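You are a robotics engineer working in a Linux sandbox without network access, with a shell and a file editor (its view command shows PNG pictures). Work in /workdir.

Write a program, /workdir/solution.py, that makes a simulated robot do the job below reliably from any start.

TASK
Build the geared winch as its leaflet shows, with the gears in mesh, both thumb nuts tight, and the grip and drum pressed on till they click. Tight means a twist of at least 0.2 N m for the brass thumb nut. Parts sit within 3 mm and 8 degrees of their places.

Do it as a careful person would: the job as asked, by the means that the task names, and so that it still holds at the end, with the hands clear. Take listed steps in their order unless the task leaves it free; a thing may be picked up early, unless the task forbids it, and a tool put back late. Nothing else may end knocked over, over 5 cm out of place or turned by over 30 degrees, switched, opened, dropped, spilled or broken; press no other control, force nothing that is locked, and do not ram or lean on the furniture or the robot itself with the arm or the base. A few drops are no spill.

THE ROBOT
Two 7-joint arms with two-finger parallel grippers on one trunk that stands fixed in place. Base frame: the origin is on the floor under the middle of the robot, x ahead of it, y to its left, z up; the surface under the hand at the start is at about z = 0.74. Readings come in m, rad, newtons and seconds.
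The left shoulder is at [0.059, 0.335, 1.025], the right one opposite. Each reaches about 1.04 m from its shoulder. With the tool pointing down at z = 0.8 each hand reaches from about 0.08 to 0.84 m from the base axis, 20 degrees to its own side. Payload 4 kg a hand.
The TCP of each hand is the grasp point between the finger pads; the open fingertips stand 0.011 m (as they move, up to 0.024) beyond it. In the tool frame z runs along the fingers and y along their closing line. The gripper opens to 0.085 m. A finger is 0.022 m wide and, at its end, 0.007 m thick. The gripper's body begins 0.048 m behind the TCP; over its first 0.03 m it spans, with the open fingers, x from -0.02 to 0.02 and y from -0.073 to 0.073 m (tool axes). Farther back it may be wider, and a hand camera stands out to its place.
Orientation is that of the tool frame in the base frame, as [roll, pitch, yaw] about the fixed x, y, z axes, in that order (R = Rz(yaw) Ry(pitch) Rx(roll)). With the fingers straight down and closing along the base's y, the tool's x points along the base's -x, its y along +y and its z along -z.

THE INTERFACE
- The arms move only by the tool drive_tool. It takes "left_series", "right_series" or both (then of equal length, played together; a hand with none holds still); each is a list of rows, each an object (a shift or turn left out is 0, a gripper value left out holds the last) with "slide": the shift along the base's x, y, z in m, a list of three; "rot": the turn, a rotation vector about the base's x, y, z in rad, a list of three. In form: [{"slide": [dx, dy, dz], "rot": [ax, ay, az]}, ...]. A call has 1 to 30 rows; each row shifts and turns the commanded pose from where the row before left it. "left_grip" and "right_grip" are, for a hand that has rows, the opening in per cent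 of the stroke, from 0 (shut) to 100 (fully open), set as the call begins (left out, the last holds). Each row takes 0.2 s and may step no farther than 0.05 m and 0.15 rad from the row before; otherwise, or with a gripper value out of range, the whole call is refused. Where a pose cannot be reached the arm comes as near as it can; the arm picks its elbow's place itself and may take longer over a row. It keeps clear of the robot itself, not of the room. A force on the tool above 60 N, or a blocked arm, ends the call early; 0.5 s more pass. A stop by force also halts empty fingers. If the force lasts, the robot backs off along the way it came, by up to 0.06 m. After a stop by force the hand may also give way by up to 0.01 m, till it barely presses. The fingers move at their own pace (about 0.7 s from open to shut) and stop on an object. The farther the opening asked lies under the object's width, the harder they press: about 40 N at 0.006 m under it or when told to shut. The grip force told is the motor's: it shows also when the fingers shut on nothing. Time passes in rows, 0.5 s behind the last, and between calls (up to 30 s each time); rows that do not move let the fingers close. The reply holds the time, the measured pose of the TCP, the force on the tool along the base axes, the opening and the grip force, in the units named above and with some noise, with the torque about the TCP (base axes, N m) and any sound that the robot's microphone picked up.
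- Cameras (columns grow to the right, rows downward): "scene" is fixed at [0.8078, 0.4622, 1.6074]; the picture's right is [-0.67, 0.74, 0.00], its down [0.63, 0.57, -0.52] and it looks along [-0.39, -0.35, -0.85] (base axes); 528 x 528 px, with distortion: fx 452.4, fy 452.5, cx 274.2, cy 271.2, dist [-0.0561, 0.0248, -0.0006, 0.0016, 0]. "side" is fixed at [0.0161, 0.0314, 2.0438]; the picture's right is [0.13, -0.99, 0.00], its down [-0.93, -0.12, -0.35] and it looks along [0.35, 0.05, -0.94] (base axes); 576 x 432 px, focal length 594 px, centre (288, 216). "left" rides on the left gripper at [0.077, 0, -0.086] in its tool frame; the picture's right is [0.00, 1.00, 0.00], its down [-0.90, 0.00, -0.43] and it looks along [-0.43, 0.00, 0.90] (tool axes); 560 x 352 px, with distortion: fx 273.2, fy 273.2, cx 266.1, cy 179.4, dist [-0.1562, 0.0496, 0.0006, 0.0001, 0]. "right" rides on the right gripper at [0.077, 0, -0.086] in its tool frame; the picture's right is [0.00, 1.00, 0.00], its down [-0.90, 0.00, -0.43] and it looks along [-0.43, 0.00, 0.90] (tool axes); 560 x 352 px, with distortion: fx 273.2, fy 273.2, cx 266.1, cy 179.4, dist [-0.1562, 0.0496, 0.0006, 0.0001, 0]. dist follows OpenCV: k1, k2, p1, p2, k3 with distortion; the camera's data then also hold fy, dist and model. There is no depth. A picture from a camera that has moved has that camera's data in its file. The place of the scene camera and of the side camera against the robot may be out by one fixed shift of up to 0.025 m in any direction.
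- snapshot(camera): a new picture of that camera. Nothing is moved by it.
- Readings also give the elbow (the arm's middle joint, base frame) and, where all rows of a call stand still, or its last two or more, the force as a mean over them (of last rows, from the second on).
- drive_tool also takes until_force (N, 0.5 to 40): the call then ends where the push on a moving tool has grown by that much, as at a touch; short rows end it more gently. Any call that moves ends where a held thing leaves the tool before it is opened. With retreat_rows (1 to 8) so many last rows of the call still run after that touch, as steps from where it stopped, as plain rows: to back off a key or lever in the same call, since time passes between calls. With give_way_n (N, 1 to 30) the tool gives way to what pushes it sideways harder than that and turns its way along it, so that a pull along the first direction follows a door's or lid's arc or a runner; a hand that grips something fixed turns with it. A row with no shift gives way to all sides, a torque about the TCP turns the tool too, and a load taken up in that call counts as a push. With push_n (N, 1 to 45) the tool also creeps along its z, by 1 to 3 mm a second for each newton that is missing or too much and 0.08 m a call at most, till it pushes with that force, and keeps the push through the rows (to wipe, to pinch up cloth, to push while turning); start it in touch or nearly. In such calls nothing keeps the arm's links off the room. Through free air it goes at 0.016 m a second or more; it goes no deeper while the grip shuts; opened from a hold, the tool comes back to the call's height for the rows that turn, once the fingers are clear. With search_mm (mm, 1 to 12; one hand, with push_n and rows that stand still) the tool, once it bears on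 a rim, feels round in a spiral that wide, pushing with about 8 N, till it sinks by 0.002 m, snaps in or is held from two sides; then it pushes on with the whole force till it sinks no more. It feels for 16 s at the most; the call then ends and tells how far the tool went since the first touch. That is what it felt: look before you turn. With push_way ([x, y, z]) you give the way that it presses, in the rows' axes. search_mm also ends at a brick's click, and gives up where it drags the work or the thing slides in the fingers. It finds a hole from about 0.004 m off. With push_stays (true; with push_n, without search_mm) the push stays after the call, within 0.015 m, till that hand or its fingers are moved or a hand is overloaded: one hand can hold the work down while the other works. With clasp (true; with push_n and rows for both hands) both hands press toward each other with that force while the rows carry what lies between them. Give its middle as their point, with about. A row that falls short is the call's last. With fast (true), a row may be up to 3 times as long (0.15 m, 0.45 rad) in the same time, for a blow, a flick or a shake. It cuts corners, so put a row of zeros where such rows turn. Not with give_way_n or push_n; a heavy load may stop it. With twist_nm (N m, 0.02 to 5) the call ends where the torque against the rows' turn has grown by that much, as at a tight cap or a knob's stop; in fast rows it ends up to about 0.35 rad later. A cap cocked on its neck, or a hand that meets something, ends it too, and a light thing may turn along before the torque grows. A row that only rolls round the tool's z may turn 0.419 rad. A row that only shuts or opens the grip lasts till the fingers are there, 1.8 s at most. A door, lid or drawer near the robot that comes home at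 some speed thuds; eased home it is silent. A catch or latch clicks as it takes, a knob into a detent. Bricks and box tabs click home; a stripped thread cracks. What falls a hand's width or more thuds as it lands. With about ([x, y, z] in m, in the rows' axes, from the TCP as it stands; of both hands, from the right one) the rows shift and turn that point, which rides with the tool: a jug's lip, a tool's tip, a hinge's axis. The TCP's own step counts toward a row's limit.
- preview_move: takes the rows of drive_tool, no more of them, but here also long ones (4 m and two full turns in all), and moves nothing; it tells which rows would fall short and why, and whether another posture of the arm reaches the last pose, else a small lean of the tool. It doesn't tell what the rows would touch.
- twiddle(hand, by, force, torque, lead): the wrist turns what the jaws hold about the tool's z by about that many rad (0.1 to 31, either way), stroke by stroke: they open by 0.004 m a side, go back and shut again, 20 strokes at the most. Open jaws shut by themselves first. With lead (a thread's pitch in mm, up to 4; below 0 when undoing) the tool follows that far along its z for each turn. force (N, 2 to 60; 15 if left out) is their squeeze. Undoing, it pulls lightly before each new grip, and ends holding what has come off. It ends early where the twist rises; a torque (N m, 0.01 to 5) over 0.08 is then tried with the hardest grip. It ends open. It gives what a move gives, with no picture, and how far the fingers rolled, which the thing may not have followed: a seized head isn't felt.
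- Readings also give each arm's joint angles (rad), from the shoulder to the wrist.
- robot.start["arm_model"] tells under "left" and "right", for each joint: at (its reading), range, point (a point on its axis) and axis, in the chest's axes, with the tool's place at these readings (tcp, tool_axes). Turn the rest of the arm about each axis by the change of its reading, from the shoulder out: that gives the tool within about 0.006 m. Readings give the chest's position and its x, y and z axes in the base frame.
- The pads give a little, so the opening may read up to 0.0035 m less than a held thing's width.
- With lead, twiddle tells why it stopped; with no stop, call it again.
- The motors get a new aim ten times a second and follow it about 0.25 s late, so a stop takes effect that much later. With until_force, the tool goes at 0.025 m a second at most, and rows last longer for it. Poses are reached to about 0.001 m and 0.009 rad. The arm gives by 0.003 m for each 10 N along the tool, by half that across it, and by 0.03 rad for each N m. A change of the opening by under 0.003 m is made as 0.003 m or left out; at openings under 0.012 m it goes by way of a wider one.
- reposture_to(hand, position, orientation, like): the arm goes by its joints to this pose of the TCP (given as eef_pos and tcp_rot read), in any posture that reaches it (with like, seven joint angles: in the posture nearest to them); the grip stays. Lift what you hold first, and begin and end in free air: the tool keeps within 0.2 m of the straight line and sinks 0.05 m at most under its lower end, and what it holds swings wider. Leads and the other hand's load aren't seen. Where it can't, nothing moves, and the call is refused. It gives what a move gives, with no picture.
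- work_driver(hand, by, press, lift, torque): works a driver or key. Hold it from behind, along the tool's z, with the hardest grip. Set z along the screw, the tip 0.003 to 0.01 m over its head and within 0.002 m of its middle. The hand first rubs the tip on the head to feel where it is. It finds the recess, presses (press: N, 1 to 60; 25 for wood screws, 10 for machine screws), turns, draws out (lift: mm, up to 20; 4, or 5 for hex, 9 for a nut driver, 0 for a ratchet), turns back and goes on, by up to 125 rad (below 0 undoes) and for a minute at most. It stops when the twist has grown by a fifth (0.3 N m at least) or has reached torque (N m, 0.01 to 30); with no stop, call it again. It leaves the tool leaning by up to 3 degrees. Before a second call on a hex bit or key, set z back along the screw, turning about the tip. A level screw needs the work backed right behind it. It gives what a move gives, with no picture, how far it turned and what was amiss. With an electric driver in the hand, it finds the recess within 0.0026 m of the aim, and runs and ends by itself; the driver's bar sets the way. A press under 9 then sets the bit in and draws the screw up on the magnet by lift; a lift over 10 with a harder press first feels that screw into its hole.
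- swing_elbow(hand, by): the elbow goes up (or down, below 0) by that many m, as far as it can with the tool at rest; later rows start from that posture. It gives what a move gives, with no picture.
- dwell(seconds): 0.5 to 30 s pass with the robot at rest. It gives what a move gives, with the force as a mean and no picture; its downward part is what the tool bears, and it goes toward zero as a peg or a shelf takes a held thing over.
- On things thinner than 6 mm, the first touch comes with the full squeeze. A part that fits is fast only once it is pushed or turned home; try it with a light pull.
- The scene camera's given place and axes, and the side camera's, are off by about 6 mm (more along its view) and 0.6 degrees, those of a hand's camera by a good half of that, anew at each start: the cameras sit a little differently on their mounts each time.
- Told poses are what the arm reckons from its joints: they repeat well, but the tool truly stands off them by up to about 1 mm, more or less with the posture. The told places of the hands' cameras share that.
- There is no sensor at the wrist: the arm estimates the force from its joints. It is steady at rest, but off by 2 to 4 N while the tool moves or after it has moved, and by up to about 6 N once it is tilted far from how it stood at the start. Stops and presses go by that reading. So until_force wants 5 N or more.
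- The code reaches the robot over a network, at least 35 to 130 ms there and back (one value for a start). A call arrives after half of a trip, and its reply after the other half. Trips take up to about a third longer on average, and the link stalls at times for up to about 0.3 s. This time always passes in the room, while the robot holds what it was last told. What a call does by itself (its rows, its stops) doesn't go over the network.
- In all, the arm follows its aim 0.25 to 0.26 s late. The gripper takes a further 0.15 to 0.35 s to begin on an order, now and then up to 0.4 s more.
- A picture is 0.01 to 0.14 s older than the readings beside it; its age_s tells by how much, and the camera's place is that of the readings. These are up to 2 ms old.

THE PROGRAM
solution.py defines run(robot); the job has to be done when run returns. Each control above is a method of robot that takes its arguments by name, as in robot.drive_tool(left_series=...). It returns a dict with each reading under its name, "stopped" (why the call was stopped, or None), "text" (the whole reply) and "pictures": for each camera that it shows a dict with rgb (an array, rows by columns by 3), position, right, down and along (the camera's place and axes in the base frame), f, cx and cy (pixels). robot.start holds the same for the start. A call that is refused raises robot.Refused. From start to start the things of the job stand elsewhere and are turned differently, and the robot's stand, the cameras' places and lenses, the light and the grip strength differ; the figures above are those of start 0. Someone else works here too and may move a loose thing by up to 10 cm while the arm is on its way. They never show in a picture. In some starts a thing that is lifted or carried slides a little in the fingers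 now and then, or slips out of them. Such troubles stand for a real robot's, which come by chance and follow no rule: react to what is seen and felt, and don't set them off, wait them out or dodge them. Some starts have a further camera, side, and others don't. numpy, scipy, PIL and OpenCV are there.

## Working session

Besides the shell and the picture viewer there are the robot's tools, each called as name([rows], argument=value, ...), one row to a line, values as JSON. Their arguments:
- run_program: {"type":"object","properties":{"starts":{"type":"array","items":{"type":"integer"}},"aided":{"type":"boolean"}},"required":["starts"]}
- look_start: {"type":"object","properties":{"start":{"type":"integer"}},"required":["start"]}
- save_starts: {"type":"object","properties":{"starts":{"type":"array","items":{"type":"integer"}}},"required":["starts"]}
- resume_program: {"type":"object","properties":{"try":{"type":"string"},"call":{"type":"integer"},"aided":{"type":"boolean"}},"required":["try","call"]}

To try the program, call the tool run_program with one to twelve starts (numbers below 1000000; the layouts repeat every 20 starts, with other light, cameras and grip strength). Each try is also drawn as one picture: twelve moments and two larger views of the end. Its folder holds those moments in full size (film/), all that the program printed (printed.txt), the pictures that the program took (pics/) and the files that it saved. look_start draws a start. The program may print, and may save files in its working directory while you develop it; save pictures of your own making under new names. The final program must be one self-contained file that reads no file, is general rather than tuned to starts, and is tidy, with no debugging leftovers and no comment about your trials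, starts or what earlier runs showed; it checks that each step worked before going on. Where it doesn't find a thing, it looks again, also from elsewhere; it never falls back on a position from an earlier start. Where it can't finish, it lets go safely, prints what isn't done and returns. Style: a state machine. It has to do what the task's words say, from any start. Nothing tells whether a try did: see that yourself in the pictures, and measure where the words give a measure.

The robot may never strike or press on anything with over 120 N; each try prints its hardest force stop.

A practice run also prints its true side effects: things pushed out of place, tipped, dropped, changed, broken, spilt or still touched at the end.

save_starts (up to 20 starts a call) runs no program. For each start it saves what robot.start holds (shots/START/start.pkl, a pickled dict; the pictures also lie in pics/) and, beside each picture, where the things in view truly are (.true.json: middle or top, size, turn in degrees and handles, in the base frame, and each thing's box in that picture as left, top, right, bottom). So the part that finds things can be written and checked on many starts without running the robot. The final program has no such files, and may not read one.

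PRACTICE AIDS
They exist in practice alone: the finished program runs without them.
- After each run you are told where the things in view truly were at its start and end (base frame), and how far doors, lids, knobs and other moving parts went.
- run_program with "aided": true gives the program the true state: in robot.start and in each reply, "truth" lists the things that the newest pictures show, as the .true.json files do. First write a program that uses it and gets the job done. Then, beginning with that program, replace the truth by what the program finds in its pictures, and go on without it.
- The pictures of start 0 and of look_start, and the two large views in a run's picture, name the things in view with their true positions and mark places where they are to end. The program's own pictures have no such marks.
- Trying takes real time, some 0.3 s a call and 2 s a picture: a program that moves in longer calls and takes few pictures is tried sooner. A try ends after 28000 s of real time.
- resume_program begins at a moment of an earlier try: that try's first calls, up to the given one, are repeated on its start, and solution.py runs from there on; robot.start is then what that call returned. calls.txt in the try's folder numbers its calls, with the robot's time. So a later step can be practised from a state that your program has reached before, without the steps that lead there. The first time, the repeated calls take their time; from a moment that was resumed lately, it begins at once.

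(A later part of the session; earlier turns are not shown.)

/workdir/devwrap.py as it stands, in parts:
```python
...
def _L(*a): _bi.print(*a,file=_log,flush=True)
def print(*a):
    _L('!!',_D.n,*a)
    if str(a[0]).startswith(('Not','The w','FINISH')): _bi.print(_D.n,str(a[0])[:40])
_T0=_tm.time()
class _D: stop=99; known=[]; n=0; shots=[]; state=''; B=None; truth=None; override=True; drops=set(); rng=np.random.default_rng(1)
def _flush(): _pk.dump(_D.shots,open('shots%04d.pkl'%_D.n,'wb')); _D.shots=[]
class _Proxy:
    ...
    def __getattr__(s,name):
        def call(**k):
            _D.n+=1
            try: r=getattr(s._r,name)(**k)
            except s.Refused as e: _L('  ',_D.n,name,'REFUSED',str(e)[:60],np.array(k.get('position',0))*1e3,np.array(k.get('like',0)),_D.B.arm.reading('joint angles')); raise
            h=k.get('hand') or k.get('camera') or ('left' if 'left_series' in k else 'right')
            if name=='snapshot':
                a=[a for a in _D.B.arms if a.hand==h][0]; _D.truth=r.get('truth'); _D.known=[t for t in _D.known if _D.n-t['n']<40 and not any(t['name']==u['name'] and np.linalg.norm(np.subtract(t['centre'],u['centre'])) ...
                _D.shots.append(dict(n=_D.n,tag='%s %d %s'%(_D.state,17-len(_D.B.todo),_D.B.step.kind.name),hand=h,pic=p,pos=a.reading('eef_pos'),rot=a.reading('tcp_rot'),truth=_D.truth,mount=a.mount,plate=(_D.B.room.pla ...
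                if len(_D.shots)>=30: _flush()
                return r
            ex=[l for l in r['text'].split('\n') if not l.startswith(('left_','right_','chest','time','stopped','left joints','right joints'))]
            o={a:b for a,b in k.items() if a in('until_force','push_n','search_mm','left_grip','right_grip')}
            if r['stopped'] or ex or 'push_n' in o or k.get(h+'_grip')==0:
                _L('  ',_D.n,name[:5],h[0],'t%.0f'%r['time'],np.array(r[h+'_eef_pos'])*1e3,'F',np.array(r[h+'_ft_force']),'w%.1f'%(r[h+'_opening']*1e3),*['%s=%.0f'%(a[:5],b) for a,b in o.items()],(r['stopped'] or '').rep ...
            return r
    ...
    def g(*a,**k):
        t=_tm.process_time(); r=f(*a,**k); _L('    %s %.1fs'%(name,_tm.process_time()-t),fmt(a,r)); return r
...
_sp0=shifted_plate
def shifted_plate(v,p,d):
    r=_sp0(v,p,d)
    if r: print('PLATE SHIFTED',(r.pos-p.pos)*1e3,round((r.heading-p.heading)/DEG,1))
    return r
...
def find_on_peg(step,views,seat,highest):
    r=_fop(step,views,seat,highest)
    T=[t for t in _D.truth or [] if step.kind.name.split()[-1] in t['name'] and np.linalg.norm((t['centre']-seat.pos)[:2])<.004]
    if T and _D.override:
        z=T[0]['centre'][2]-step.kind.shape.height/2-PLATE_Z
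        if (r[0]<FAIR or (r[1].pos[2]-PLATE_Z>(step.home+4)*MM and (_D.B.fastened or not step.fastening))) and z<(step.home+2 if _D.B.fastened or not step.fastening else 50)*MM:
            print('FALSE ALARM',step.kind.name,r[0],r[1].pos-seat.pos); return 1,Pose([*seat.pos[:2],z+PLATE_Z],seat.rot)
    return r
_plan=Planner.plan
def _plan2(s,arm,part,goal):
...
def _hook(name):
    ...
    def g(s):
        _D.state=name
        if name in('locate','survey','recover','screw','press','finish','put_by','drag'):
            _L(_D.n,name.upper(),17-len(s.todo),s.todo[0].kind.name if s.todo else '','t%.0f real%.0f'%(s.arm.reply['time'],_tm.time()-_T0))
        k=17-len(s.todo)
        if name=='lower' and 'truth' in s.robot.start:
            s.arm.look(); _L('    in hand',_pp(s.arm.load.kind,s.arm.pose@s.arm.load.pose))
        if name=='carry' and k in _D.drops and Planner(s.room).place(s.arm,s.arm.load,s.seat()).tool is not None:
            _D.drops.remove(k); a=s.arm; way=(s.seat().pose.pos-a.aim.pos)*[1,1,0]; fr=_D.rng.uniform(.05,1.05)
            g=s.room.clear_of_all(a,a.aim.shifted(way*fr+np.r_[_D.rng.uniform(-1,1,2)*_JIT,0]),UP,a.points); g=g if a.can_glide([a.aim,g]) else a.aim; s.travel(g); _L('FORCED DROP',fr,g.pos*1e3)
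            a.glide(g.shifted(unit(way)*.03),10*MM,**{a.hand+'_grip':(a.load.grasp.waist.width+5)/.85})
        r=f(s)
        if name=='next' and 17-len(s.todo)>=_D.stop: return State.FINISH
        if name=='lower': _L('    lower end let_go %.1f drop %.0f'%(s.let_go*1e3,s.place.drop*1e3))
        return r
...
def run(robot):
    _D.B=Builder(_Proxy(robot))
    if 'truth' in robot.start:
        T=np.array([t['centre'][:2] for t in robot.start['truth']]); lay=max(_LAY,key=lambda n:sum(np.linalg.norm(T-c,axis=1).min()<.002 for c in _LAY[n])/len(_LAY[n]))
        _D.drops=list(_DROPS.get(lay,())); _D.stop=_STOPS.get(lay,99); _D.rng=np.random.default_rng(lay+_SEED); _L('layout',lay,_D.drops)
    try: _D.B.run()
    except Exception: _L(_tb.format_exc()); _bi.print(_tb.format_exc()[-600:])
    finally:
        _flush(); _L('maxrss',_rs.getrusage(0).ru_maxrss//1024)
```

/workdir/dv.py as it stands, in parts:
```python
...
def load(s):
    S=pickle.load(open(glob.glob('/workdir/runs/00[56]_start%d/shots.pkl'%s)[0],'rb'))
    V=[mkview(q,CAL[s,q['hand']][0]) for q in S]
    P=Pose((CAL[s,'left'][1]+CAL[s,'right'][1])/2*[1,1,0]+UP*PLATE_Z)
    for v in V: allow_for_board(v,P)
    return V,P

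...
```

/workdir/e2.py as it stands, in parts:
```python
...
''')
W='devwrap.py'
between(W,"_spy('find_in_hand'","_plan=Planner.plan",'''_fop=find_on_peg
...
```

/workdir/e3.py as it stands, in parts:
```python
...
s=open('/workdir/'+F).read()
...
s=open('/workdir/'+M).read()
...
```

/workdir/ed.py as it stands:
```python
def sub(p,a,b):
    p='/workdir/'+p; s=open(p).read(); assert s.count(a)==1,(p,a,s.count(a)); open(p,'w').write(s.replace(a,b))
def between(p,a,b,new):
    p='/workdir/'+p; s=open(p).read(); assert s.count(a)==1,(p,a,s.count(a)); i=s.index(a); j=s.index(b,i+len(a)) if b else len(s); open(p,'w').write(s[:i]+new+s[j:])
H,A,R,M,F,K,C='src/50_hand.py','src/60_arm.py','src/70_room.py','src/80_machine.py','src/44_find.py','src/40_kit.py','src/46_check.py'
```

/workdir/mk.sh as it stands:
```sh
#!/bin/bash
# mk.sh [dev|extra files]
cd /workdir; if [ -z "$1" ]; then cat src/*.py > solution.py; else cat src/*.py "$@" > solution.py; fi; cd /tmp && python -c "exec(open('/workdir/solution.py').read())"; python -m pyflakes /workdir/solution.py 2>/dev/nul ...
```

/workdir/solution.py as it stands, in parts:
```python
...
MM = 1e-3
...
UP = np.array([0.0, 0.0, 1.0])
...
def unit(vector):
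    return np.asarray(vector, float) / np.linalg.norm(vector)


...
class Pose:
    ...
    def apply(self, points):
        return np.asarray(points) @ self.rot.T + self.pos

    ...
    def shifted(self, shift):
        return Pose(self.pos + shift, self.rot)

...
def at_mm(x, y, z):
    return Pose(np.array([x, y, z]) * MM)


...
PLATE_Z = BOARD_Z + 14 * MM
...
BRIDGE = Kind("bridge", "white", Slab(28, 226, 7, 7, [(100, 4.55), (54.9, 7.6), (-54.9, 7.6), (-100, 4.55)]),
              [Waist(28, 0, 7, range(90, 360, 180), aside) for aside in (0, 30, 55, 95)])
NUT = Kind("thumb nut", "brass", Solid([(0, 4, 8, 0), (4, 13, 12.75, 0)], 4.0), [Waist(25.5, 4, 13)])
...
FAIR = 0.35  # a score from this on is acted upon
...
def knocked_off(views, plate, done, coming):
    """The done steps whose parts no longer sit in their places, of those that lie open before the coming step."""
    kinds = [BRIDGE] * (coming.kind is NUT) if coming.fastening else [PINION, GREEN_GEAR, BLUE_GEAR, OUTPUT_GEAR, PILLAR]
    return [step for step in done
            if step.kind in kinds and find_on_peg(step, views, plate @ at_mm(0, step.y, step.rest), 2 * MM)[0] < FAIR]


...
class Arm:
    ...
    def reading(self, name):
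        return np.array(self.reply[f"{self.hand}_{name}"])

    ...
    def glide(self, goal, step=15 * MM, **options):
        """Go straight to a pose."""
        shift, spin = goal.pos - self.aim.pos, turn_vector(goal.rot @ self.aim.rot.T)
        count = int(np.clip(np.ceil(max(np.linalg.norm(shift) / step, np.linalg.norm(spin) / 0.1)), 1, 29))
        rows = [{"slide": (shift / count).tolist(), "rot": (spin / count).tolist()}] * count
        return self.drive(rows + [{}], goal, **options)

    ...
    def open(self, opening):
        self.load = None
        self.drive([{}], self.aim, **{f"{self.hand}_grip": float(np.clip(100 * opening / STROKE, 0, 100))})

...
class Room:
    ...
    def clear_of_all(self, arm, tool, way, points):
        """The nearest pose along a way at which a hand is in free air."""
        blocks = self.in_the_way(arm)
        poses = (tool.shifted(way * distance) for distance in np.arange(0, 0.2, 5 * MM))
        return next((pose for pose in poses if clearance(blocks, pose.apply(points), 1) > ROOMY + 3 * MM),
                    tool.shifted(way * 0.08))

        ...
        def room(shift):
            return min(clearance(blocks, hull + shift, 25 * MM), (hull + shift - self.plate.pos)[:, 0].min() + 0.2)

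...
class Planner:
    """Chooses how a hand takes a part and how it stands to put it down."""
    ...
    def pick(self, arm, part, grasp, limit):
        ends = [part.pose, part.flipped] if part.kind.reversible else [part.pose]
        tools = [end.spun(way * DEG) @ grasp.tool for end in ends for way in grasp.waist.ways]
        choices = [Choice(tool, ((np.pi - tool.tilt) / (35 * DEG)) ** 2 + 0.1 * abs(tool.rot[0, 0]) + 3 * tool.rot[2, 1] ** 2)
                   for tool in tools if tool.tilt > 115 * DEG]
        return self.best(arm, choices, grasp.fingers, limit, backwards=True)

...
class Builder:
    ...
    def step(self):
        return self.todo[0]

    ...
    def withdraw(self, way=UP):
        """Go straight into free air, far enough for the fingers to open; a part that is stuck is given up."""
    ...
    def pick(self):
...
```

```bash
cd /workdir; cat > e1.py <<'E'
from ed import *
between(C,'    kinds = [BRIDGE] * (coming.kind is NUT)','def shifted_plate','''    steps = [step for step in done if (step.kind is BRIDGE and coming.kind is NUT if coming.fastening else step.meshes)]
    return [step for step in steps if find_on_peg(step, views, plate @ at_mm(0, step.y, step.rest), 2 * MM)[0] < FAIR]


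''')
sub(C,'''    steps = [step for step in done if (step.kind is BRIDGE and coming.kind is NUT if coming.fastening else step.meshes)]
''','''    steps = [step for step in done if step.meshes and not coming.fastening or step.kind is BRIDGE and coming.kind is NUT]
''')
sub(C,'"""The done steps whose parts no longer sit in their places, of those that lie open before the coming step."""','"""The done steps whose wheel or bridge no longer sits in its place, while it lies open and unfastened."""')
sub('devwrap.py',"g=s.room.clear_of_all(a,a.aim.shifted(way*fr+np.r_[_D.rng.uniform(-1,1,2)*_JIT,0]),UP,a.points);",
 "way=(s.room.plate.apply([_D.rng.choice([-1,1])*_D.rng.uniform(.015,.04),np.clip(s.step.y*MM+_D.rng.uniform(-.07,.07),-.11,.11),0])-(a.aim@a.load.pose).pos)*[1,1,0] if _ONPLATE else way\n            fr=1 if _ONPLATE else fr; g=s.room.clear_of_all(a,a.aim.shifted(way*fr+np.r_[_D.rng.uniform(-1,1,2)*_JIT,0]),UP,a.points);")
sub('devwrap.py',"a.glide(g.shifted(unit(way)*.03),10*MM","a.glide(g.shifted(unit(way)*(.001 if _ONPLATE else .03)),10*MM")
sub('devwrap.py',"        r=f(s)\n","""        if name=='next' and k in _D.spoil:
            sh=_D.spoil.pop(k); st=s.step; p=s.part=s.room.built[st]; s.perched=True; s.pick(); a=s.arm
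            z=(a.aim@a.load.pose).pos[2]-PLATE_Z; a.glide(a.aim.shifted(np.array([sh[0]*MM,sh[1]*MM,sh[2]*MM-z])),5*MM,until_force=8); _L('SPOILT',k); a.open(s.opening); s.withdraw(); s.room.built[st]=p
            s.setbacks=0; s.put_downs=0; r=f(s); s.setbacks=1; return r
        r=f(s)
""")
sub('devwrap.py',"_D.stop=_STOPS.get(lay,99);","_D.stop=_STOPS.get(lay,99); _D.spoil=dict(_SPOIL.get(lay,{}));")
sub('devwrap.py',"class _D: stop=99;","class _D: spoil={}; stop=99;")
sub('devwrap.py',"_plan=Planner.plan","""_wfu=Room.way_from_under
def _wfu2(s,p):
    r=_wfu(s,p)
    if r.any(): print('FROM UNDER',r*1e3)
    return r
Room.way_from_under=_wfu2
_plan=Planner.plan""")
sub('devwrap.py',"_L('  ',_D.n,name,'REFUSED',str(e)[:60],np.array(k.get('position',0))*1e3,np.array(k.get('like',0)),_D.B.arm.reading('joint angles'))","_L('  ',_D.n,'REFUSED',str(e)[:20],np.array(k.get('position',0))*1e3)")
E
PYTHONPATH=. python e1.py
cat > devcfg.py <<'E'
_SEED=3; _JIT=0.0; _ONPLATE=True
_A=(8,9,10,10,11,11); _B=(10,11,13,13,14,14); _C=(13,14,15,15,16,16); _E=(3,4,5,6,7,8)
_DROPS={14:_A,15:_B,16:_C,17:_A,18:_B,19:_C,0:_E,1:(),2:(),3:_E}
_STOPS={14:13,17:13,15:15,18:15,0:10,3:10,1:14,2:14}
_SPOIL={1:{9:(14,0,30),12:(3,2,52)},2:{8:(12,-8,30),12:(-25,0,54)}}
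E
bash mk.sh devwrap.py devlay.py devcfg.py; grep -c FORCED solution.py; (time python mock.py 1 7) 2>&1 | tail
```

```text
1
The winch is built.
1 t1129 {'r': 150, 'd': 272, 's': 100} 41s ['yellow  r c2.3 lean30 tilt14 0s']
The winch is built.
7 t1151 {'r': 152, 'd': 274, 's': 102} 39s ['tall sp l c5.2 lean30 tilt60 2s', 'yellow  r c2.2 lean30 tilt10 0s']

real	1m20.823s
user	1m20.798s
sys	0m0.124s
```

```bash
cd /workdir; sed -i 's/2:{8:(12,-8,30)/2:{9:(-5,-6,29)/' devcfg.py; bash mk.sh devwrap.py devlay.py devcfg.py
```

```text
(no output)
```

run_program(starts=[114,115,116,117,118,119,120,121,122,123], aided=true)

```text
start 114: the program ran to its end; ended at 1855 s after 727 calls; force stops 0; side effects: none; picture: runs/023_start114/film.png
truly, at the start (base frame, m): steel axle middle [0.41, 0.381, 0.768], turned -90.0 degrees; steel axle middle [0.41, 0.347, 0.768], turned -90.0 degrees; steel axle middle [0.41, 0.313, 0.768], turned -90.0 degrees; steel axle middle [0.41, 0.279, 0.768], turned -90.0 degrees; short spacer middle [0.469, 0.474, 0.753], turned 70.0 degrees; tall spacer middle [0.366, 0.435, 0.758], turned -169.0 degrees; red drive pinion middle [0.621, -0.071, 0.774], turned -54.0 degrees; green double gear middle [0.625, 0.134, 0.757], turned -95.0 degrees; blue double gear middle [0.562, -0.238, 0.757], turned 106.0 degrees; yellow output gear middle [0.361, -0.225, 0.765], turned 103.0 degrees; bridge pillar middle [0.63, 0.018, 0.763], turned 9.0 degrees; bridge pillar middle [0.632, 0.263, 0.763], turned 112.0 degrees; winch bridge middle [0.415, 0.115, 0.761], turned -90.0 degrees; brass thumb nut middle [0.348, 0.269, 0.755], turned -129.0 degrees; brass thumb nut middle [0.662, 0.501, 0.749], turned 66.0 degrees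; red drive grip middle [0.477, -0.04, 0.757], turned -101.0 degrees
truly, at the end (base frame, m): steel axle middle [0.545, 0.06, 0.771], turned 89.0 degrees; steel axle middle [0.545, 0.097, 0.771], turned 95.0 degrees; steel axle middle [0.545, 0.133, 0.771], turned 90.0 degrees; steel axle middle [0.545, 0.17, 0.771], turned 90.0 degrees; short spacer middle [0.545, 0.097, 0.767], turned 70.0 degrees; tall spacer middle [0.545, 0.06, 0.772], turned -169.0 degrees; red drive pinion middle [0.545, 0.17, 0.788], turned -60.0 degrees; green double gear middle [0.545, 0.134, 0.771], turned -105.0 degrees; blue double gear middle [0.545, 0.097, 0.78], turned -173.0 degrees; yellow output gear middle [0.545, 0.06, 0.797], turned 11.0 degrees; bridge pillar middle [0.545, 0.015, 0.777], turned 78.0 degrees; bridge pillar middle [0.545, 0.215, 0.777], turned -122.0 degrees; winch bridge middle [0.545, 0.115, 0.795], turned 90.0 degrees; brass thumb nut middle [0.347, 0.269, 0.755], turned -129.0 degrees; brass thumb nut middle [0.662, 0.501, 0.748], turned 66.0 degrees; red drive grip middle [0.476, -0.04, 0.757], turned -101.0 degrees
727 Not done: thumb nut, thumb nut, red grip

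start 115: the program ran to its end; ended at 2369 s after 807 calls; force stops 0; side effects: none; picture: runs/023_start115/film.png
truly, at the start (base frame, m): steel axle middle [0.41, 0.281, 0.768], turned -90.0 degrees; steel axle middle [0.41, 0.247, 0.768], turned -90.0 degrees; steel axle middle [0.41, 0.213, 0.768], turned -90.0 degrees; steel axle middle [0.41, 0.179, 0.768], turned -90.0 degrees; short spacer middle [0.362, 0.243, 0.753], turned 115.0 degrees; tall spacer middle [0.445, 0.241, 0.758], turned -170.0 degrees; red drive pinion middle [0.622, 0.127, 0.774], turned -2.0 degrees; green double gear middle [0.639, -0.108, 0.757], turned -109.0 degrees; blue double gear middle [0.336, 0.083, 0.755], turned 83.0 degrees; yellow output gear middle [0.418, -0.311, 0.765], turned 107.0 degrees; bridge pillar middle [0.652, 0.376, 0.763], turned 0.0 degrees; bridge pillar middle [0.638, 0.277, 0.763], turned 176.0 degrees; winch bridge middle [0.415, 0.015, 0.761], turned -90.0 degrees; brass thumb nut middle [0.531, 0.403, 0.751], turned 25.0 degrees; brass thumb nut middle [0.706, 0.298, 0.746], turned 118.0 degrees; red drive grip middle [0.428, -0.195, 0.757], turned -116.0 degrees
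truly, at the end (base frame, m): short spacer middle [0.544, -0.003, 0.767], turned 116.0 degrees; tall spacer middle [0.544, -0.04, 0.772], turned 99.0 degrees; red drive pinion middle [0.543, 0.07, 0.788], turned 0.0 degrees; green double gear middle [0.543, 0.034, 0.771], turned -104.0 degrees; blue double gear middle [0.543, -0.003, 0.78], turned -157.0 degrees; yellow output gear middle [0.544, -0.04, 0.797], turned 140.0 degrees; bridge pillar middle [0.543, -0.085, 0.777], turned -24.0 degrees; bridge pillar middle [0.544, 0.115, 0.777], turned 19.0 degrees; winch bridge middle [0.543, 0.015, 0.795], turned 90.0 degrees; brass thumb nut middle [0.544, -0.085, 0.805], turned 45.0 degrees; brass thumb nut middle [0.543, 0.115, 0.805], turned -168.0 degrees; red drive grip middle [0.427, -0.195, 0.757], turned -117.0 degrees; yellow winding drum middle [0.333, -0.082, 0.757], turned 17.0 degrees
807 Not done: red grip, drum

start 116: the program ran to its end; ended at 4825 s after 1676 calls; force stops 0; side effects: winch drum on the floor; picture: runs/023_start116/film.png
truly, at the start (base frame, m): steel axle middle [0.31, 0.281, 0.768], turned -90.0 degrees; steel axle middle [0.31, 0.247, 0.768], turned -90.0 degrees; steel axle middle [0.31, 0.213, 0.768], turned -90.0 degrees; steel axle middle [0.31, 0.179, 0.768], turned -90.0 degrees; short spacer middle [0.231, 0.291, 0.748], turned 94.0 degrees; tall spacer middle [0.364, 0.049, 0.758], turned 153.0 degrees; red drive pinion middle [0.493, -0.299, 0.774], turned 8.0 degrees; green double gear middle [0.576, -0.296, 0.753], turned 28.0 degrees; blue double gear middle [0.247, 0.006, 0.757], turned 152.0 degrees; yellow output gear middle [0.411, -0.3, 0.765], turned 93.0 degrees; bridge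 pillar middle [0.532, 0.241, 0.763], turned -55.0 degrees; bridge pillar middle [0.55, 0.147, 0.763], turned 116.0 degrees; winch bridge middle [0.315, 0.015, 0.761], turned -90.0 degrees; brass thumb nut middle [0.238, 0.161, 0.751], turned 140.0 degrees; brass thumb nut middle [0.497, 0.173, 0.755], turned -51.0 degrees; red drive grip middle [0.355, -0.173, 0.757], turned 59.0 degrees
truly, at the end (base frame, m): steel axle middle [0.445, -0.039, 0.771], turned -93.0 degrees; steel axle middle [0.445, -0.003, 0.771], turned -89.0 degrees; steel axle middle [0.445, 0.034, 0.771], turned -90.0 degrees; short spacer middle [0.445, -0.003, 0.767], turned 42.0 degrees; tall spacer middle [0.445, -0.039, 0.772], turned -147.0 degrees; red drive pinion middle [0.445, 0.07, 0.788], turned 15.0 degrees; green double gear middle [0.445, 0.034, 0.771], turned 98.0 degrees; blue double gear middle [0.445, -0.003, 0.78], turned 162.0 degrees; yellow output gear middle [0.445, -0.039, 0.797], turned 84.0 degrees; bridge pillar middle [0.445, -0.084, 0.777], turned -55.0 degrees; bridge pillar middle [0.444, 0.116, 0.777], turned 116.0 degrees; winch bridge middle [0.445, 0.016, 0.795], turned 90.0 degrees; brass thumb nut middle [0.445, -0.085, 0.805], turned 12.0 degrees; brass thumb nut middle [0.445, 0.115, 0.805], turned -105.0 degrees; red drive grip middle [0.445, 0.07, 0.813], turned 21.0 degrees; yellow winding drum middle [0.332, 0.521, 0.011], turned -125.0 degrees
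1676 Not done: drum

start 117: the program ran to its end; ended at 2048 s after 792 calls; force stops 0; side effects: none; picture: runs/023_start117/film.png
truly, at the start (base frame, m): steel axle middle [0.36, 0.381, 0.768], turned -90.0 degrees; steel axle middle [0.36, 0.347, 0.768], turned -90.0 degrees; steel axle middle [0.36, 0.313, 0.768], turned -90.0 degrees; steel axle middle [0.36, 0.279, 0.768], turned -90.0 degrees; short spacer middle [0.4, 0.357, 0.753], turned 163.0 degrees; tall spacer middle [0.324, 0.347, 0.758], turned 155.0 degrees; red drive pinion middle [0.518, -0.219, 0.774], turned 126.0 degrees; green double gear middle [0.518, -0.064, 0.757], turned 97.0 degrees; blue double gear middle [0.426, -0.177, 0.757], turned -140.0 degrees; yellow output gear middle [0.331, -0.208, 0.765], turned -74.0 degrees; bridge pillar middle [0.531, 0.41, 0.763], turned 15.0 degrees; bridge pillar middle [0.57, 0.3, 0.763], turned -65.0 degrees; winch bridge middle [0.365, 0.115, 0.761], turned -90.0 degrees; brass thumb nut middle [0.481, 0.358, 0.755], turned 31.0 degrees; brass thumb nut middle [0.58, 0.431, 0.755], turned -164.0 degrees; red drive grip middle [0.286, 0.063, 0.754], turned -92.0 degrees
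truly, at the end (base frame, m): steel axle middle [0.495, 0.06, 0.771], turned 90.0 degrees; steel axle middle [0.495, 0.097, 0.771], turned 90.0 degrees; steel axle middle [0.495, 0.133, 0.771], turned 90.0 degrees; steel axle middle [0.495, 0.17, 0.771], turned 91.0 degrees; short spacer middle [0.495, 0.097, 0.767], turned 72.0 degrees; tall spacer middle [0.495, 0.06, 0.772], turned 64.0 degrees; red drive pinion middle [0.495, 0.17, 0.788], turned 120.0 degrees; green double gear middle [0.496, 0.134, 0.771], turned 106.0 degrees; blue double gear middle [0.495, 0.097, 0.78], turned -84.0 degrees; yellow output gear middle [0.495, 0.06, 0.797], turned -20.0 degrees; bridge pillar middle [0.495, 0.015, 0.777], turned 97.0 degrees; bridge pillar middle [0.495, 0.215, 0.777], turned 93.0 degrees; winch bridge middle [0.496, 0.115, 0.795], turned -90.0 degrees; brass thumb nut middle [0.48, 0.359, 0.755], turned 31.0 degrees; brass thumb nut middle [0.579, 0.432, 0.755], turned -164.0 degrees; red drive grip middle [0.286, 0.064, 0.754], turned -90.0 degrees
792 Not done: thumb nut, thumb nut, red grip

start 118: the program ran to its end; ended at 2740 s after 929 calls; force stops 0; side effects: none; picture: runs/023_start118/film.png
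truly, at the start (base frame, m): steel axle middle [0.41, 0.331, 0.768], turned -90.0 degrees; steel axle middle [0.41, 0.297, 0.768], turned -90.0 degrees; steel axle middle [0.41, 0.263, 0.768], turned -90.0 degrees; steel axle middle [0.41, 0.229, 0.768], turned -90.0 degrees; short spacer middle [0.377, 0.193, 0.753], turned 12.0 degrees; tall spacer middle [0.443, 0.406, 0.758], turned -163.0 degrees; red drive pinion middle [0.638, -0.075, 0.774], turned 40.0 degrees; green double gear middle [0.638, -0.255, 0.757], turned -117.0 degrees; blue double gear middle [0.49, -0.276, 0.757], turned 53.0 degrees; yellow output gear middle [0.374, -0.288, 0.765], turned -170.0 degrees; bridge pillar middle [0.633, 0.172, 0.763], turned -84.0 degrees; bridge pillar middle [0.598, 0.223, 0.763], turned 104.0 degrees; winch bridge middle [0.415, 0.065, 0.761], turned -90.0 degrees; brass thumb nut middle [0.509, 0.402, 0.755], turned 135.0 degrees; brass thumb nut middle [0.6, 0.278, 0.755], turned 9.0 degrees; red drive grip middle [0.461, 0.005, 0.757], turned -19.0 degrees
truly, at the end (base frame, m): short spacer middle [0.544, 0.047, 0.767], turned -81.0 degrees; tall spacer middle [0.544, 0.011, 0.772], turned -162.0 degrees; red drive pinion middle [0.544, 0.12, 0.788], turned 45.0 degrees; green double gear middle [0.544, 0.084, 0.771], turned -97.0 degrees; blue double gear middle [0.544, 0.048, 0.78], turned 50.0 degrees; yellow output gear middle [0.544, 0.011, 0.797], turned -161.0 degrees; bridge pillar middle [0.545, -0.035, 0.777], turned 78.0 degrees; bridge pillar middle [0.544, 0.165, 0.777], turned 23.0 degrees; winch bridge middle [0.544, 0.065, 0.795], turned -90.0 degrees; brass thumb nut middle [0.544, -0.035, 0.805], turned 112.0 degrees; brass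 thumb nut middle [0.544, 0.165, 0.805], turned 75.0 degrees; red drive grip middle [0.415, 0.009, 0.757], turned -46.0 degrees; yellow winding drum middle [0.364, -0.203, 0.76], turned -16.0 degrees; winch parts board middle [0.499, 0.065, 0.751], turned -90.0 degrees
929 Not done: red grip, drum

start 119: the program ran to its end; ended at 2430 s after 851 calls; force stops 0; side effects: none; picture: runs/023_start119/film.png
truly, at the start (base frame, m): steel axle middle [0.51, 0.231, 0.768], turned -90.0 degrees; steel axle middle [0.51, 0.197, 0.768], turned -90.0 degrees; steel axle middle [0.51, 0.163, 0.768], turned -90.0 degrees; steel axle middle [0.51, 0.129, 0.768], turned -90.0 degrees; short spacer middle [0.463, 0.303, 0.753], turned 176.0 degrees; tall spacer middle [0.605, 0.317, 0.758], turned 27.0 degrees; red drive pinion middle [0.75, -0.214, 0.774], turned 70.0 degrees; green double gear middle [0.683, -0.212, 0.757], turned -100.0 degrees; blue double gear middle [0.481, -0.212, 0.757], turned 27.0 degrees; yellow output gear middle [0.456, -0.127, 0.765], turned -77.0 degrees; bridge pillar middle [0.669, 0.316, 0.763], turned -49.0 degrees; bridge pillar middle [0.721, 0.201, 0.763], turned -11.0 degrees; winch bridge middle [0.515, -0.035, 0.761], turned -90.0 degrees; brass thumb nut middle [0.649, 0.168, 0.755], turned -158.0 degrees; brass thumb nut middle [0.749, 0.127, 0.755], turned -110.0 degrees; red drive grip middle [0.463, 0.085, 0.757], turned -82.0 degrees
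truly, at the end (base frame, m): tall spacer middle [0.645, -0.089, 0.772], turned 28.0 degrees; red drive pinion middle [0.644, 0.021, 0.788], turned 76.0 degrees; green double gear middle [0.644, -0.016, 0.771], turned -98.0 degrees; blue double gear middle [0.645, -0.052, 0.78], turned 21.0 degrees; yellow output gear middle [0.646, -0.09, 0.797], turned 20.0 degrees; bridge pillar middle [0.645, -0.134, 0.777], turned 145.0 degrees; bridge pillar middle [0.645, 0.066, 0.777], turned -11.0 degrees; winch bridge middle [0.645, -0.034, 0.795], turned -90.0 degrees; brass thumb nut middle [0.644, -0.134, 0.805], turned 138.0 degrees; brass thumb nut middle [0.644, 0.066, 0.805], turned -129.0 degrees; red drive grip middle [0.644, 0.021, 0.813], turned -137.0 degrees; yellow winding drum middle [0.646, -0.09, 0.816], turned -72.0 degrees
851 The winch is built.

start 120: the program ran to its end; ended at 1687 s after 679 calls; force stops 0; side effects: none; picture: runs/023_start120/film.png
truly, at the start (base frame, m): steel axle middle [0.41, 0.381, 0.768], turned -90.0 degrees; steel axle middle [0.41, 0.347, 0.768], turned -90.0 degrees; steel axle middle [0.41, 0.313, 0.768], turned -90.0 degrees; steel axle middle [0.41, 0.279, 0.768], turned -90.0 degrees; short spacer middle [0.439, 0.475, 0.753], turned 92.0 degrees; tall spacer middle [0.529, 0.305, 0.758], turned -94.0 degrees; red drive pinion middle [0.635, 0.001, 0.774], turned 75.0 degrees; green double gear middle [0.571, -0.133, 0.757], turned 103.0 degrees; blue double gear middle [0.428, -0.079, 0.757], turned -61.0 degrees; yellow output gear middle [0.501, -0.24, 0.765], turned -114.0 degrees; bridge pillar middle [0.723, 0.387, 0.754], turned 171.0 degrees; bridge pillar middle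 [0.648, 0.068, 0.763], turned 56.0 degrees; winch bridge middle [0.415, 0.115, 0.761], turned -90.0 degrees; brass thumb nut middle [0.372, 0.175, 0.755], turned 160.0 degrees; brass thumb nut middle [0.593, 0.287, 0.755], turned -178.0 degrees; red drive grip middle [0.409, -0.21, 0.757], turned 78.0 degrees
truly, at the end (base frame, m): steel axle middle [0.545, 0.06, 0.771], turned -93.0 degrees; steel axle middle [0.545, 0.097, 0.771], turned 91.0 degrees; steel axle middle [0.545, 0.133, 0.771], turned 79.0 degrees; short spacer middle [0.545, 0.097, 0.767], turned 4.0 degrees; tall spacer middle [0.545, 0.06, 0.772], turned -168.0 degrees; red drive pinion middle [0.545, 0.17, 0.788], turned 30.0 degrees; green double gear middle [0.545, 0.133, 0.771], turned 165.0 degrees; blue double gear middle [0.545, 0.097, 0.78], turned -127.0 degrees; yellow output gear middle [0.546, 0.06, 0.797], turned -116.0 degrees; bridge pillar middle [0.723, 0.387, 0.754], turned 171.0 degrees; bridge pillar middle [0.648, 0.068, 0.763], turned 56.0 degrees; winch bridge middle [0.415, 0.115, 0.761], turned -90.0 degrees; brass thumb nut middle [0.372, 0.175, 0.755], turned 160.0 degrees; brass thumb nut middle [0.593, 0.287, 0.755], turned -178.0 degrees; red drive grip middle [0.409, -0.21, 0.757], turned 78.0 degrees; yellow winding drum middle [0.352, -0.104, 0.76], turned 38.0 degrees
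679 Not done: pillar, pillar, bridge, thumb

start 121: the program ran to its end; ended at 1447 s after 535 calls; force stops 0; side effects: none; picture: runs/023_start121/film.png
truly, at the start (base frame, m): steel axle middle [0.36, 0.281, 0.768], turned -90.0 degrees; steel axle middle [0.36, 0.247, 0.768], turned -90.0 degrees; steel axle middle [0.36, 0.213, 0.768], turned -90.0 degrees; steel axle middle [0.36, 0.179, 0.768], turned -90.0 degrees; short spacer middle [0.429, 0.373, 0.753], turned 165.0 degrees; tall spacer middle [0.282, 0.331, 0.749], turned 83.0 degrees; red drive pinion middle [0.562, -0.331, 0.774], turned 18.0 degrees; green double gear middle [0.565, -0.148, 0.757], turned -23.0 degrees; blue double gear middle [0.365, -0.15, 0.757], turned 62.0 degrees; yellow output gear middle [0.283, -0.258, 0.762], turned 6.0 degrees; bridge pillar middle [0.524, 0.254, 0.763], turned 41.0 degrees; bridge pillar middle [0.585, 0.237, 0.763], turned 132.0 degrees; winch bridge middle [0.365, 0.015, 0.761], turned -90.0 degrees; brass thumb nut middle [0.302, 0.087, 0.755], turned 122.0 degrees; brass thumb nut middle [0.62, 0.32, 0.746], turned 131.0 degrees; red drive grip middle [0.458, -0.331, 0.757], turned -57.0 degrees
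truly, at the end (base frame, m): steel axle middle [0.495, -0.003, 0.771], turned 89.0 degrees; steel axle middle [0.495, 0.033, 0.771], turned 91.0 degrees; short spacer middle [0.495, -0.003, 0.767], turned 164.0 degrees; tall spacer middle [0.494, -0.04, 0.772], turned -9.0 degrees; red drive pinion middle [0.495, 0.07, 0.788], turned 16.0 degrees; green double gear middle [0.495, 0.034, 0.771], turned -8.0 degrees; blue double gear middle [0.495, -0.003, 0.78], turned 81.0 degrees; yellow output gear middle [0.494, -0.04, 0.797], turned 109.0 degrees; bridge pillar middle [0.495, 0.115, 0.777], turned 40.0 degrees; bridge pillar middle [0.494, -0.085, 0.777], turned 132.0 degrees; winch bridge middle [0.555, 0.02, 0.756], turned -90.0 degrees; brass thumb nut middle [0.495, 0.115, 0.805], turned 166.0 degrees; brass thumb nut middle [0.62, 0.32, 0.746], turned 131.0 degrees; red drive grip middle [0.458, -0.331, 0.757], turned -57.0 degrees; yellow winding drum middle [0.471, -0.242, 0.76], turned 110.0 degrees
535 Not done: thumb nut, red grip, drum

start 122: the program ran to its end; ended at 2096 s after 734 calls; force stops 0; side effects: none; picture: runs/023_start122/film.png
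truly, at the start (base frame, m): steel axle middle [0.51, 0.231, 0.768], turned -90.0 degrees; steel axle middle [0.51, 0.197, 0.768], turned -90.0 degrees; steel axle middle [0.51, 0.163, 0.768], turned -90.0 degrees; steel axle middle [0.51, 0.129, 0.768], turned -90.0 degrees; short spacer middle [0.431, 0.207, 0.744], turned -162.0 degrees; tall spacer middle [0.466, 0.032, 0.758], turned -11.0 degrees; red drive pinion middle [0.751, -0.216, 0.774], turned 41.0 degrees; green double gear middle [0.745, -0.331, 0.757], turned 2.0 degrees; blue double gear middle [0.542, -0.22, 0.757], turned -116.0 degrees; yellow output gear middle [0.43, -0.131, 0.762], turned 168.0 degrees; bridge pillar middle [0.721, 0.235, 0.763], turned -179.0 degrees; bridge pillar middle [0.723, 0.32, 0.763], turned -144.0 degrees; winch bridge middle [0.515, -0.035, 0.761], turned -90.0 degrees; brass thumb nut middle [0.613, 0.145, 0.755], turned -171.0 degrees; brass thumb nut middle [0.68, 0.151, 0.755], turned -22.0 degrees; red drive grip middle [0.488, -0.358, 0.757], turned 1.0 degrees
truly, at the end (base frame, m): steel axle middle [0.646, -0.053, 0.771], turned 124.0 degrees; steel axle middle [0.646, -0.016, 0.771], turned -91.0 degrees; short spacer middle [0.646, -0.053, 0.767], turned 106.0 degrees; tall spacer middle [0.646, -0.089, 0.772], turned 60.0 degrees; red drive pinion middle [0.646, 0.02, 0.788], turned 44.0 degrees; green double gear middle [0.646, -0.016, 0.771], turned 11.0 degrees; blue double gear middle [0.646, -0.053, 0.78], turned -111.0 degrees; yellow output gear middle [0.645, -0.09, 0.797], turned 86.0 degrees; bridge pillar middle [0.646, 0.065, 0.777], turned -179.0 degrees; bridge pillar middle [0.646, -0.134, 0.777], turned -129.0 degrees; winch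 bridge middle [0.579, -0.031, 0.756], turned -95.0 degrees; brass thumb nut middle [0.678, 0.2, 0.755], turned -180.0 degrees; brass thumb nut middle [0.645, 0.065, 0.805], turned -21.0 degrees; red drive grip middle [0.488, -0.358, 0.757], turned 1.0 degrees; yellow winding drum middle [0.639, -0.292, 0.76], turned -45.0 degrees
734 Not done: thumb nut, red grip, drum

start 123: the program ran to its end; ended at 2244 s after 842 calls; force stops 0; side effects: none; picture: runs/023_start123/film.png
truly, at the start (base frame, m): steel axle middle [0.31, 0.281, 0.768], turned -90.0 degrees; steel axle middle [0.31, 0.247, 0.768], turned -90.0 degrees; steel axle middle [0.31, 0.213, 0.768], turned -90.0 degrees; steel axle middle [0.31, 0.179, 0.768], turned -90.0 degrees; short spacer middle [0.233, 0.066, 0.744], turned -127.0 degrees; tall spacer middle [0.429, 0.168, 0.758], turned -159.0 degrees; red drive pinion middle [0.548, -0.317, 0.774], turned 161.0 degrees; green double gear middle [0.543, -0.253, 0.757], turned -105.0 degrees; blue double gear middle [0.408, -0.328, 0.757], turned -65.0 degrees; yellow output gear middle [0.463, -0.224, 0.765], turned 146.0 degrees; bridge pillar middle [0.535, 0.407, 0.754], turned 35.0 degrees; bridge pillar middle [0.52, 0.135, 0.763], turned 92.0 degrees; winch bridge middle [0.315, 0.015, 0.761], turned -90.0 degrees; brass thumb nut middle [0.282, 0.351, 0.755], turned 56.0 degrees; brass thumb nut middle [0.541, 0.074, 0.755], turned -112.0 degrees; red drive grip middle [0.248, -0.171, 0.757], turned -175.0 degrees
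truly, at the end (base frame, m): steel axle middle [0.445, -0.04, 0.771], turned 42.0 degrees; steel axle middle [0.445, -0.003, 0.771], turned -92.0 degrees; steel axle middle [0.445, 0.033, 0.771], turned -84.0 degrees; steel axle middle [0.445, 0.07, 0.771], turned -90.0 degrees; short spacer middle [0.445, -0.003, 0.767], turned 143.0 degrees; tall spacer middle [0.445, -0.04, 0.772], turned 179.0 degrees; red drive pinion middle [0.445, 0.07, 0.788], turned 49.0 degrees; green double gear middle [0.445, 0.033, 0.771], turned -160.0 degrees; blue double gear middle [0.445, -0.004, 0.78], turned -160.0 degrees; yellow output gear middle [0.445, -0.04, 0.797], turned 155.0 degrees; bridge pillar middle [0.535, 0.407, 0.754], turned 35.0 degrees; bridge pillar middle [0.52, 0.135, 0.763], turned 92.0 degrees; winch bridge middle [0.315, 0.015, 0.761], turned -90.0 degrees; brass thumb nut middle [0.282, 0.351, 0.755], turned 57.0 degrees; brass thumb nut middle [0.541, 0.074, 0.755], turned -112.0 degrees; red drive grip middle [0.248, -0.171, 0.757], turned -175.0 degrees
842 Not done: pillar, pillar, bridge, thumb
```

```bash
cd /workdir; for s in 121 122; do echo "=== $s"; awk '/SPOILT 9/{p=1} p' runs/023_start$s/log.txt | grep -v 'find_leaflet\|None$\|pinpoint.*\(drum\|thumb\)' | cut -c1-150 | grep '!!\|SPOILT\|find_on_peg\|LOCATE\|FELT\|push_'; done
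```

```text
=== 121
SPOILT 9
334 LOCATE 10 pillar t787 real838
    find_on_peg 0.0s 0.94 d [ 0.6 -0.1 -0.1] [495.  115.5 777.9] tilt 0 hd 0.1 err [-0.   0.5  0.9] tilt 0
    find_on_peg 0.1s 0.80 d [ 0.2  0.1 -0.1] [494.7  34.1 771.9] tilt 0 hd 21.5 err [-0.3  0.1  0.9] tilt 0
    find_on_peg 0.1s 1.00 d [ 0.1  0.2 -0.1] [494.6  -2.5 780.8] tilt 0 hd 50.2 err [-0.4  0.5  0.8] tilt 0
    find_on_peg 0.1s 0.13 d [0.8 0.  2.1] [495.3 -39.2 799.6] tilt 0 hd 9.1 err [-59.7   7.8  26.6] tilt 20
!! 360 REVIEW: out of place: yellow output gear
360 LOCATE 10 yellow output gear t848 real898
!! 366 LOCATE: the yellow output gear is not where it was
399 LOCATE 10 yellow output gear t940 real978
    find_on_peg 0.1s 0.90 d [ 0.4  0.1 -0.1] [495.3 -39.  796.1] tilt 0 hd 20.9 err [ 0.3 -0.  -0.9] tilt 0
    find_on_peg 0.1s 0.76 d [ 0.4  0.1 -0. ] [495.1  34.2 770.7] tilt 0 hd 52.2 err [ 0.1  0.2 -0.3] tilt 0
    find_on_peg 0.1s 0.83 d [0.2 0.2 0.1] [494.9  -2.3 779.8] tilt 0 hd 50.8 err [-0.1  0.7 -0.2] tilt 0
    find_on_peg 0.1s 0.91 d [ 0.4  0.1 -0.1] [495.3 -39.  796.1] tilt 0 hd 20.9 err [ 0.3 -0.  -0.9] tilt 0
430 LOCATE 11 pillar t1033 real1071
    find_on_peg 0.0s 0.66 d [ 0.1  0.1 -0.6] [494.6 -84.3 777.4] tilt 0 hd -0.2 err [-0.4 -0.3  0.4] tilt 0
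456 LOCATE 12 bridge t1098 real1134
    find_on_peg 0.1s 0.94 d [ 0.4 -0.3 -0.2] [494.9  15.3 795.8] tilt 0 hd -0.1 err [-0.1  0.3  0.8] tilt 0
SPOILT 12
489 LOCATE 13 thumb nut t1164 real1213
    find_on_peg 0.0s 1.16 d [-0.1  0.5  0.5] [494.3 116.2 813.4] tilt 0 hd 45.1 err [-0.7  0.2  0.4] tilt 0
    find_on_peg 0.0s 1.03 d [ 0.1 -0.1 -7.3] [494.5 115.5 805.6] tilt 0 hd 45.1 err [-0.5  0.5  0.6] tilt 0
!! 535 Not done: thumb nut, red grip, drum
=== 122
SPOILT 9
461 LOCATE 10 pillar t1200 real1331
    find_on_peg 0.0s 0.92 d [ 0.1 -0.1 -0. ] [645.4  65.3 776.9] tilt 0 hd 0.2 err [ 0.4  0.3 -0.1] tilt 0
    find_on_peg 0.1s 0.86 d [ 0.1 -0.2 -0.1] [645.3 -16.5 770.9] tilt 0 hd 7.8 err [ 0.3  0.5 -0.1] tilt 0
    find_on_peg 0.1s 1.07 d [-1.3 -0.1 -0.1] [643.9 -52.9 779.9] tilt 0 hd 35.5 err [-0.1  0.1 -0.1] tilt 0
    find_on_peg 0.1s 0.29 d [0.6 0.1 0.9] [645.7 -89.3 797.4] tilt 0 hd 6.7 err [ 5.7 18.7  4.4] tilt 61
!! 487 REVIEW: out of place: yellow output gear
487 LOCATE 10 yellow output gear t1260 real1390
!! 504 FROM UNDER [-18.  -0.  -0.]
   513 drive r t1353 [ 555.7 -237.6  782.4] F [-0.2 -1.9  1. ] w51.1 until=6 stopped in row 6 (right hand): FELT
    find_on_peg 0.1s 0.82 d [ 0.3 -0.3 -0.3] [645.5 -16.3 771.2] tilt 0 hd 37.6 err [0.5 0.7 0.2] tilt 0
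    find_on_peg 0.1s 1.06 d [-1.  -0.3 -0.3] [644.2 -52.9 780.1] tilt 0 hd 5.4 err [0.2 0.1 0.1] tilt 0
524 LOCATE 10 yellow output gear t1377 real1513
    find_on_peg 0.1s 0.81 d [ 0.2 -0.2 -0.6] [645.5 -16.3 770.9] tilt 0 hd 37.6 err [ 0.5  0.7 -0.1] tilt 0
    find_on_peg 0.1s 1.05 d [-1.1 -0.3 -0.6] [644.2 -52.9 779.9] tilt 0 hd 35.4 err [ 0.2  0.1 -0.1] tilt 0
557 LOCATE 10 yellow output gear t1480 real1614
   573 drive r t1521 [646.1 -89.5 822.2] F [-1.  -0.2  3.5] w14.0 until=8 stopped in row 6 (right hand): FELT
   574 drive r t1535 [647.6 -92.9 815.1] F [0.9 0.3 2. ] w14.0 push_=10 searc=4 stopped in row 5 (right hand): it sank and bears again, or is held fro
    find_on_peg 0.1s 0.90 d [ 1.6 -1.3 -0.1] [646.8 -90.5 796.9] tilt 0 hd -3.3 err [-0.2  0.5 -0.1] tilt 0
    find_on_peg 0.1s 0.84 d [ 0.9 -0.3 -0.2] [646.2 -16.4 771.3] tilt 0 hd 40.4 err [0.2 0.6 0.3] tilt 0
    find_on_peg 0.1s 0.86 d [ 1.3 -0.3 -0.2] [646.6 -53.  780.3] tilt 0 hd 12.3 err [0.6 0.  0.3] tilt 0
    find_on_peg 0.1s 0.90 d [ 1.6 -1.3 -0.1] [646.8 -90.6 796.9] tilt 0 hd 11.7 err [-0.2  0.4 -0.1] tilt 0
583 LOCATE 11 pillar t1554 real1788
    find_on_peg 0.0s 0.59 d [0.2 0.1 0.3] [ 645.3 -134.5  777.2] tilt 0 hd 14.7 err [0.3 0.5 0.2] tilt 0
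609 LOCATE 12 bridge t1626 real1850
    find_on_peg 0.1s 0.98 d [ 0.4 -0.1  0.1] [645.6 -34.7 795. ] tilt 0 hd -0.2 err [0.6 0.3 0. ] tilt 0
!! 638 FROM UNDER [-22.  -0.  -0.]
SPOILT 12
642 LOCATE 13 thumb nut t1694 real1915
!! 655 PICK: the fingers did not get the thumb nut
688 LOCATE 13 thumb nut t1796 real1987
    find_on_peg 0.0s 1.12 d [0.8 0.  0.2] [646.   65.5 812.1] tilt 0 hd 0.0 err [ 0.   0.5 -0.9] tilt 0
    find_on_peg 0.0s 1.06 d [ 0.2 -0.  -6.7] [645.4  65.4 805.3] tilt 0 hd 0.0 err [0.4 0.4 0.3] tilt 0
!! 734 Not done: thumb nut, red grip, drum
```

```bash
cd /workdir; for s in 114 115 116 117 118 119 120 123; do echo "== $s"; grep '!!' runs/023_start$s/log.txt | grep -v 'CARRY: the .* has left' | cut -d' ' -f3- | sort | uniq -c | sort -rn | cut -c1-90; done; grep -n '!!\|FORCED' runs/023_start116/log.txt | sed -n '1,200p' | awk '/drum/{p=1} p' | head -12 | cut -c1-100
```

```text
== 114
      1 Not done: thumb nut, thumb nut, red grip, drum
== 115
      1 Not done: red grip, drum
      1 FROM UNDER [ 2. -0.  0.]
== 116
     11 LOCATE: the drum is not where it was
      4 PICK: the left arm has no free way
      1 PUT_BY: the red grip has left the fingers
      1 PICK: the fingers did not get the yellow output gear
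      1 Not done: drum
== 117
      2 LOCATE: the pillar is not where it was
      1 Not done: thumb nut, thumb nut, red grip, drum
== 118
      1 Not done: red grip, drum
== 119
      1 The winch is built.
== 120
      1 PICK: the fingers did not get the tall spacer
      1 PICK: the axle has left the fingers
      1 Not done: pillar, pillar, bridge, thumb nut, thumb nut, red grip, drum
== 123
      3 LOCATE: the axle is not where it was
      1 PICK: the fingers did not get the axle
      1 Not done: pillar, pillar, bridge, thumb nut, thumb nut, red grip, drum
987:!! 936 CARRY: the drum has left the fingers
1056:!! 1004 PICK: the left arm has no free way
1104:!! 1046 PICK: the left arm has no free way
1152:!! 1088 PICK: the left arm has no free way
1200:!! 1130 PICK: the left arm has no free way
1270:FORCED DROP 1 [434.8 -45.9 860.2]
1272:!! 1194 CARRY: the drum has left the fingers
1314:!! 1240 LOCATE: the drum is not where it was
1356:!! 1284 LOCATE: the drum is not where it was
1396:!! 1328 LOCATE: the drum is not where it was
1436:!! 1372 LOCATE: the drum is not where it was
1476:!! 1416 LOCATE: the drum is not where it was
```

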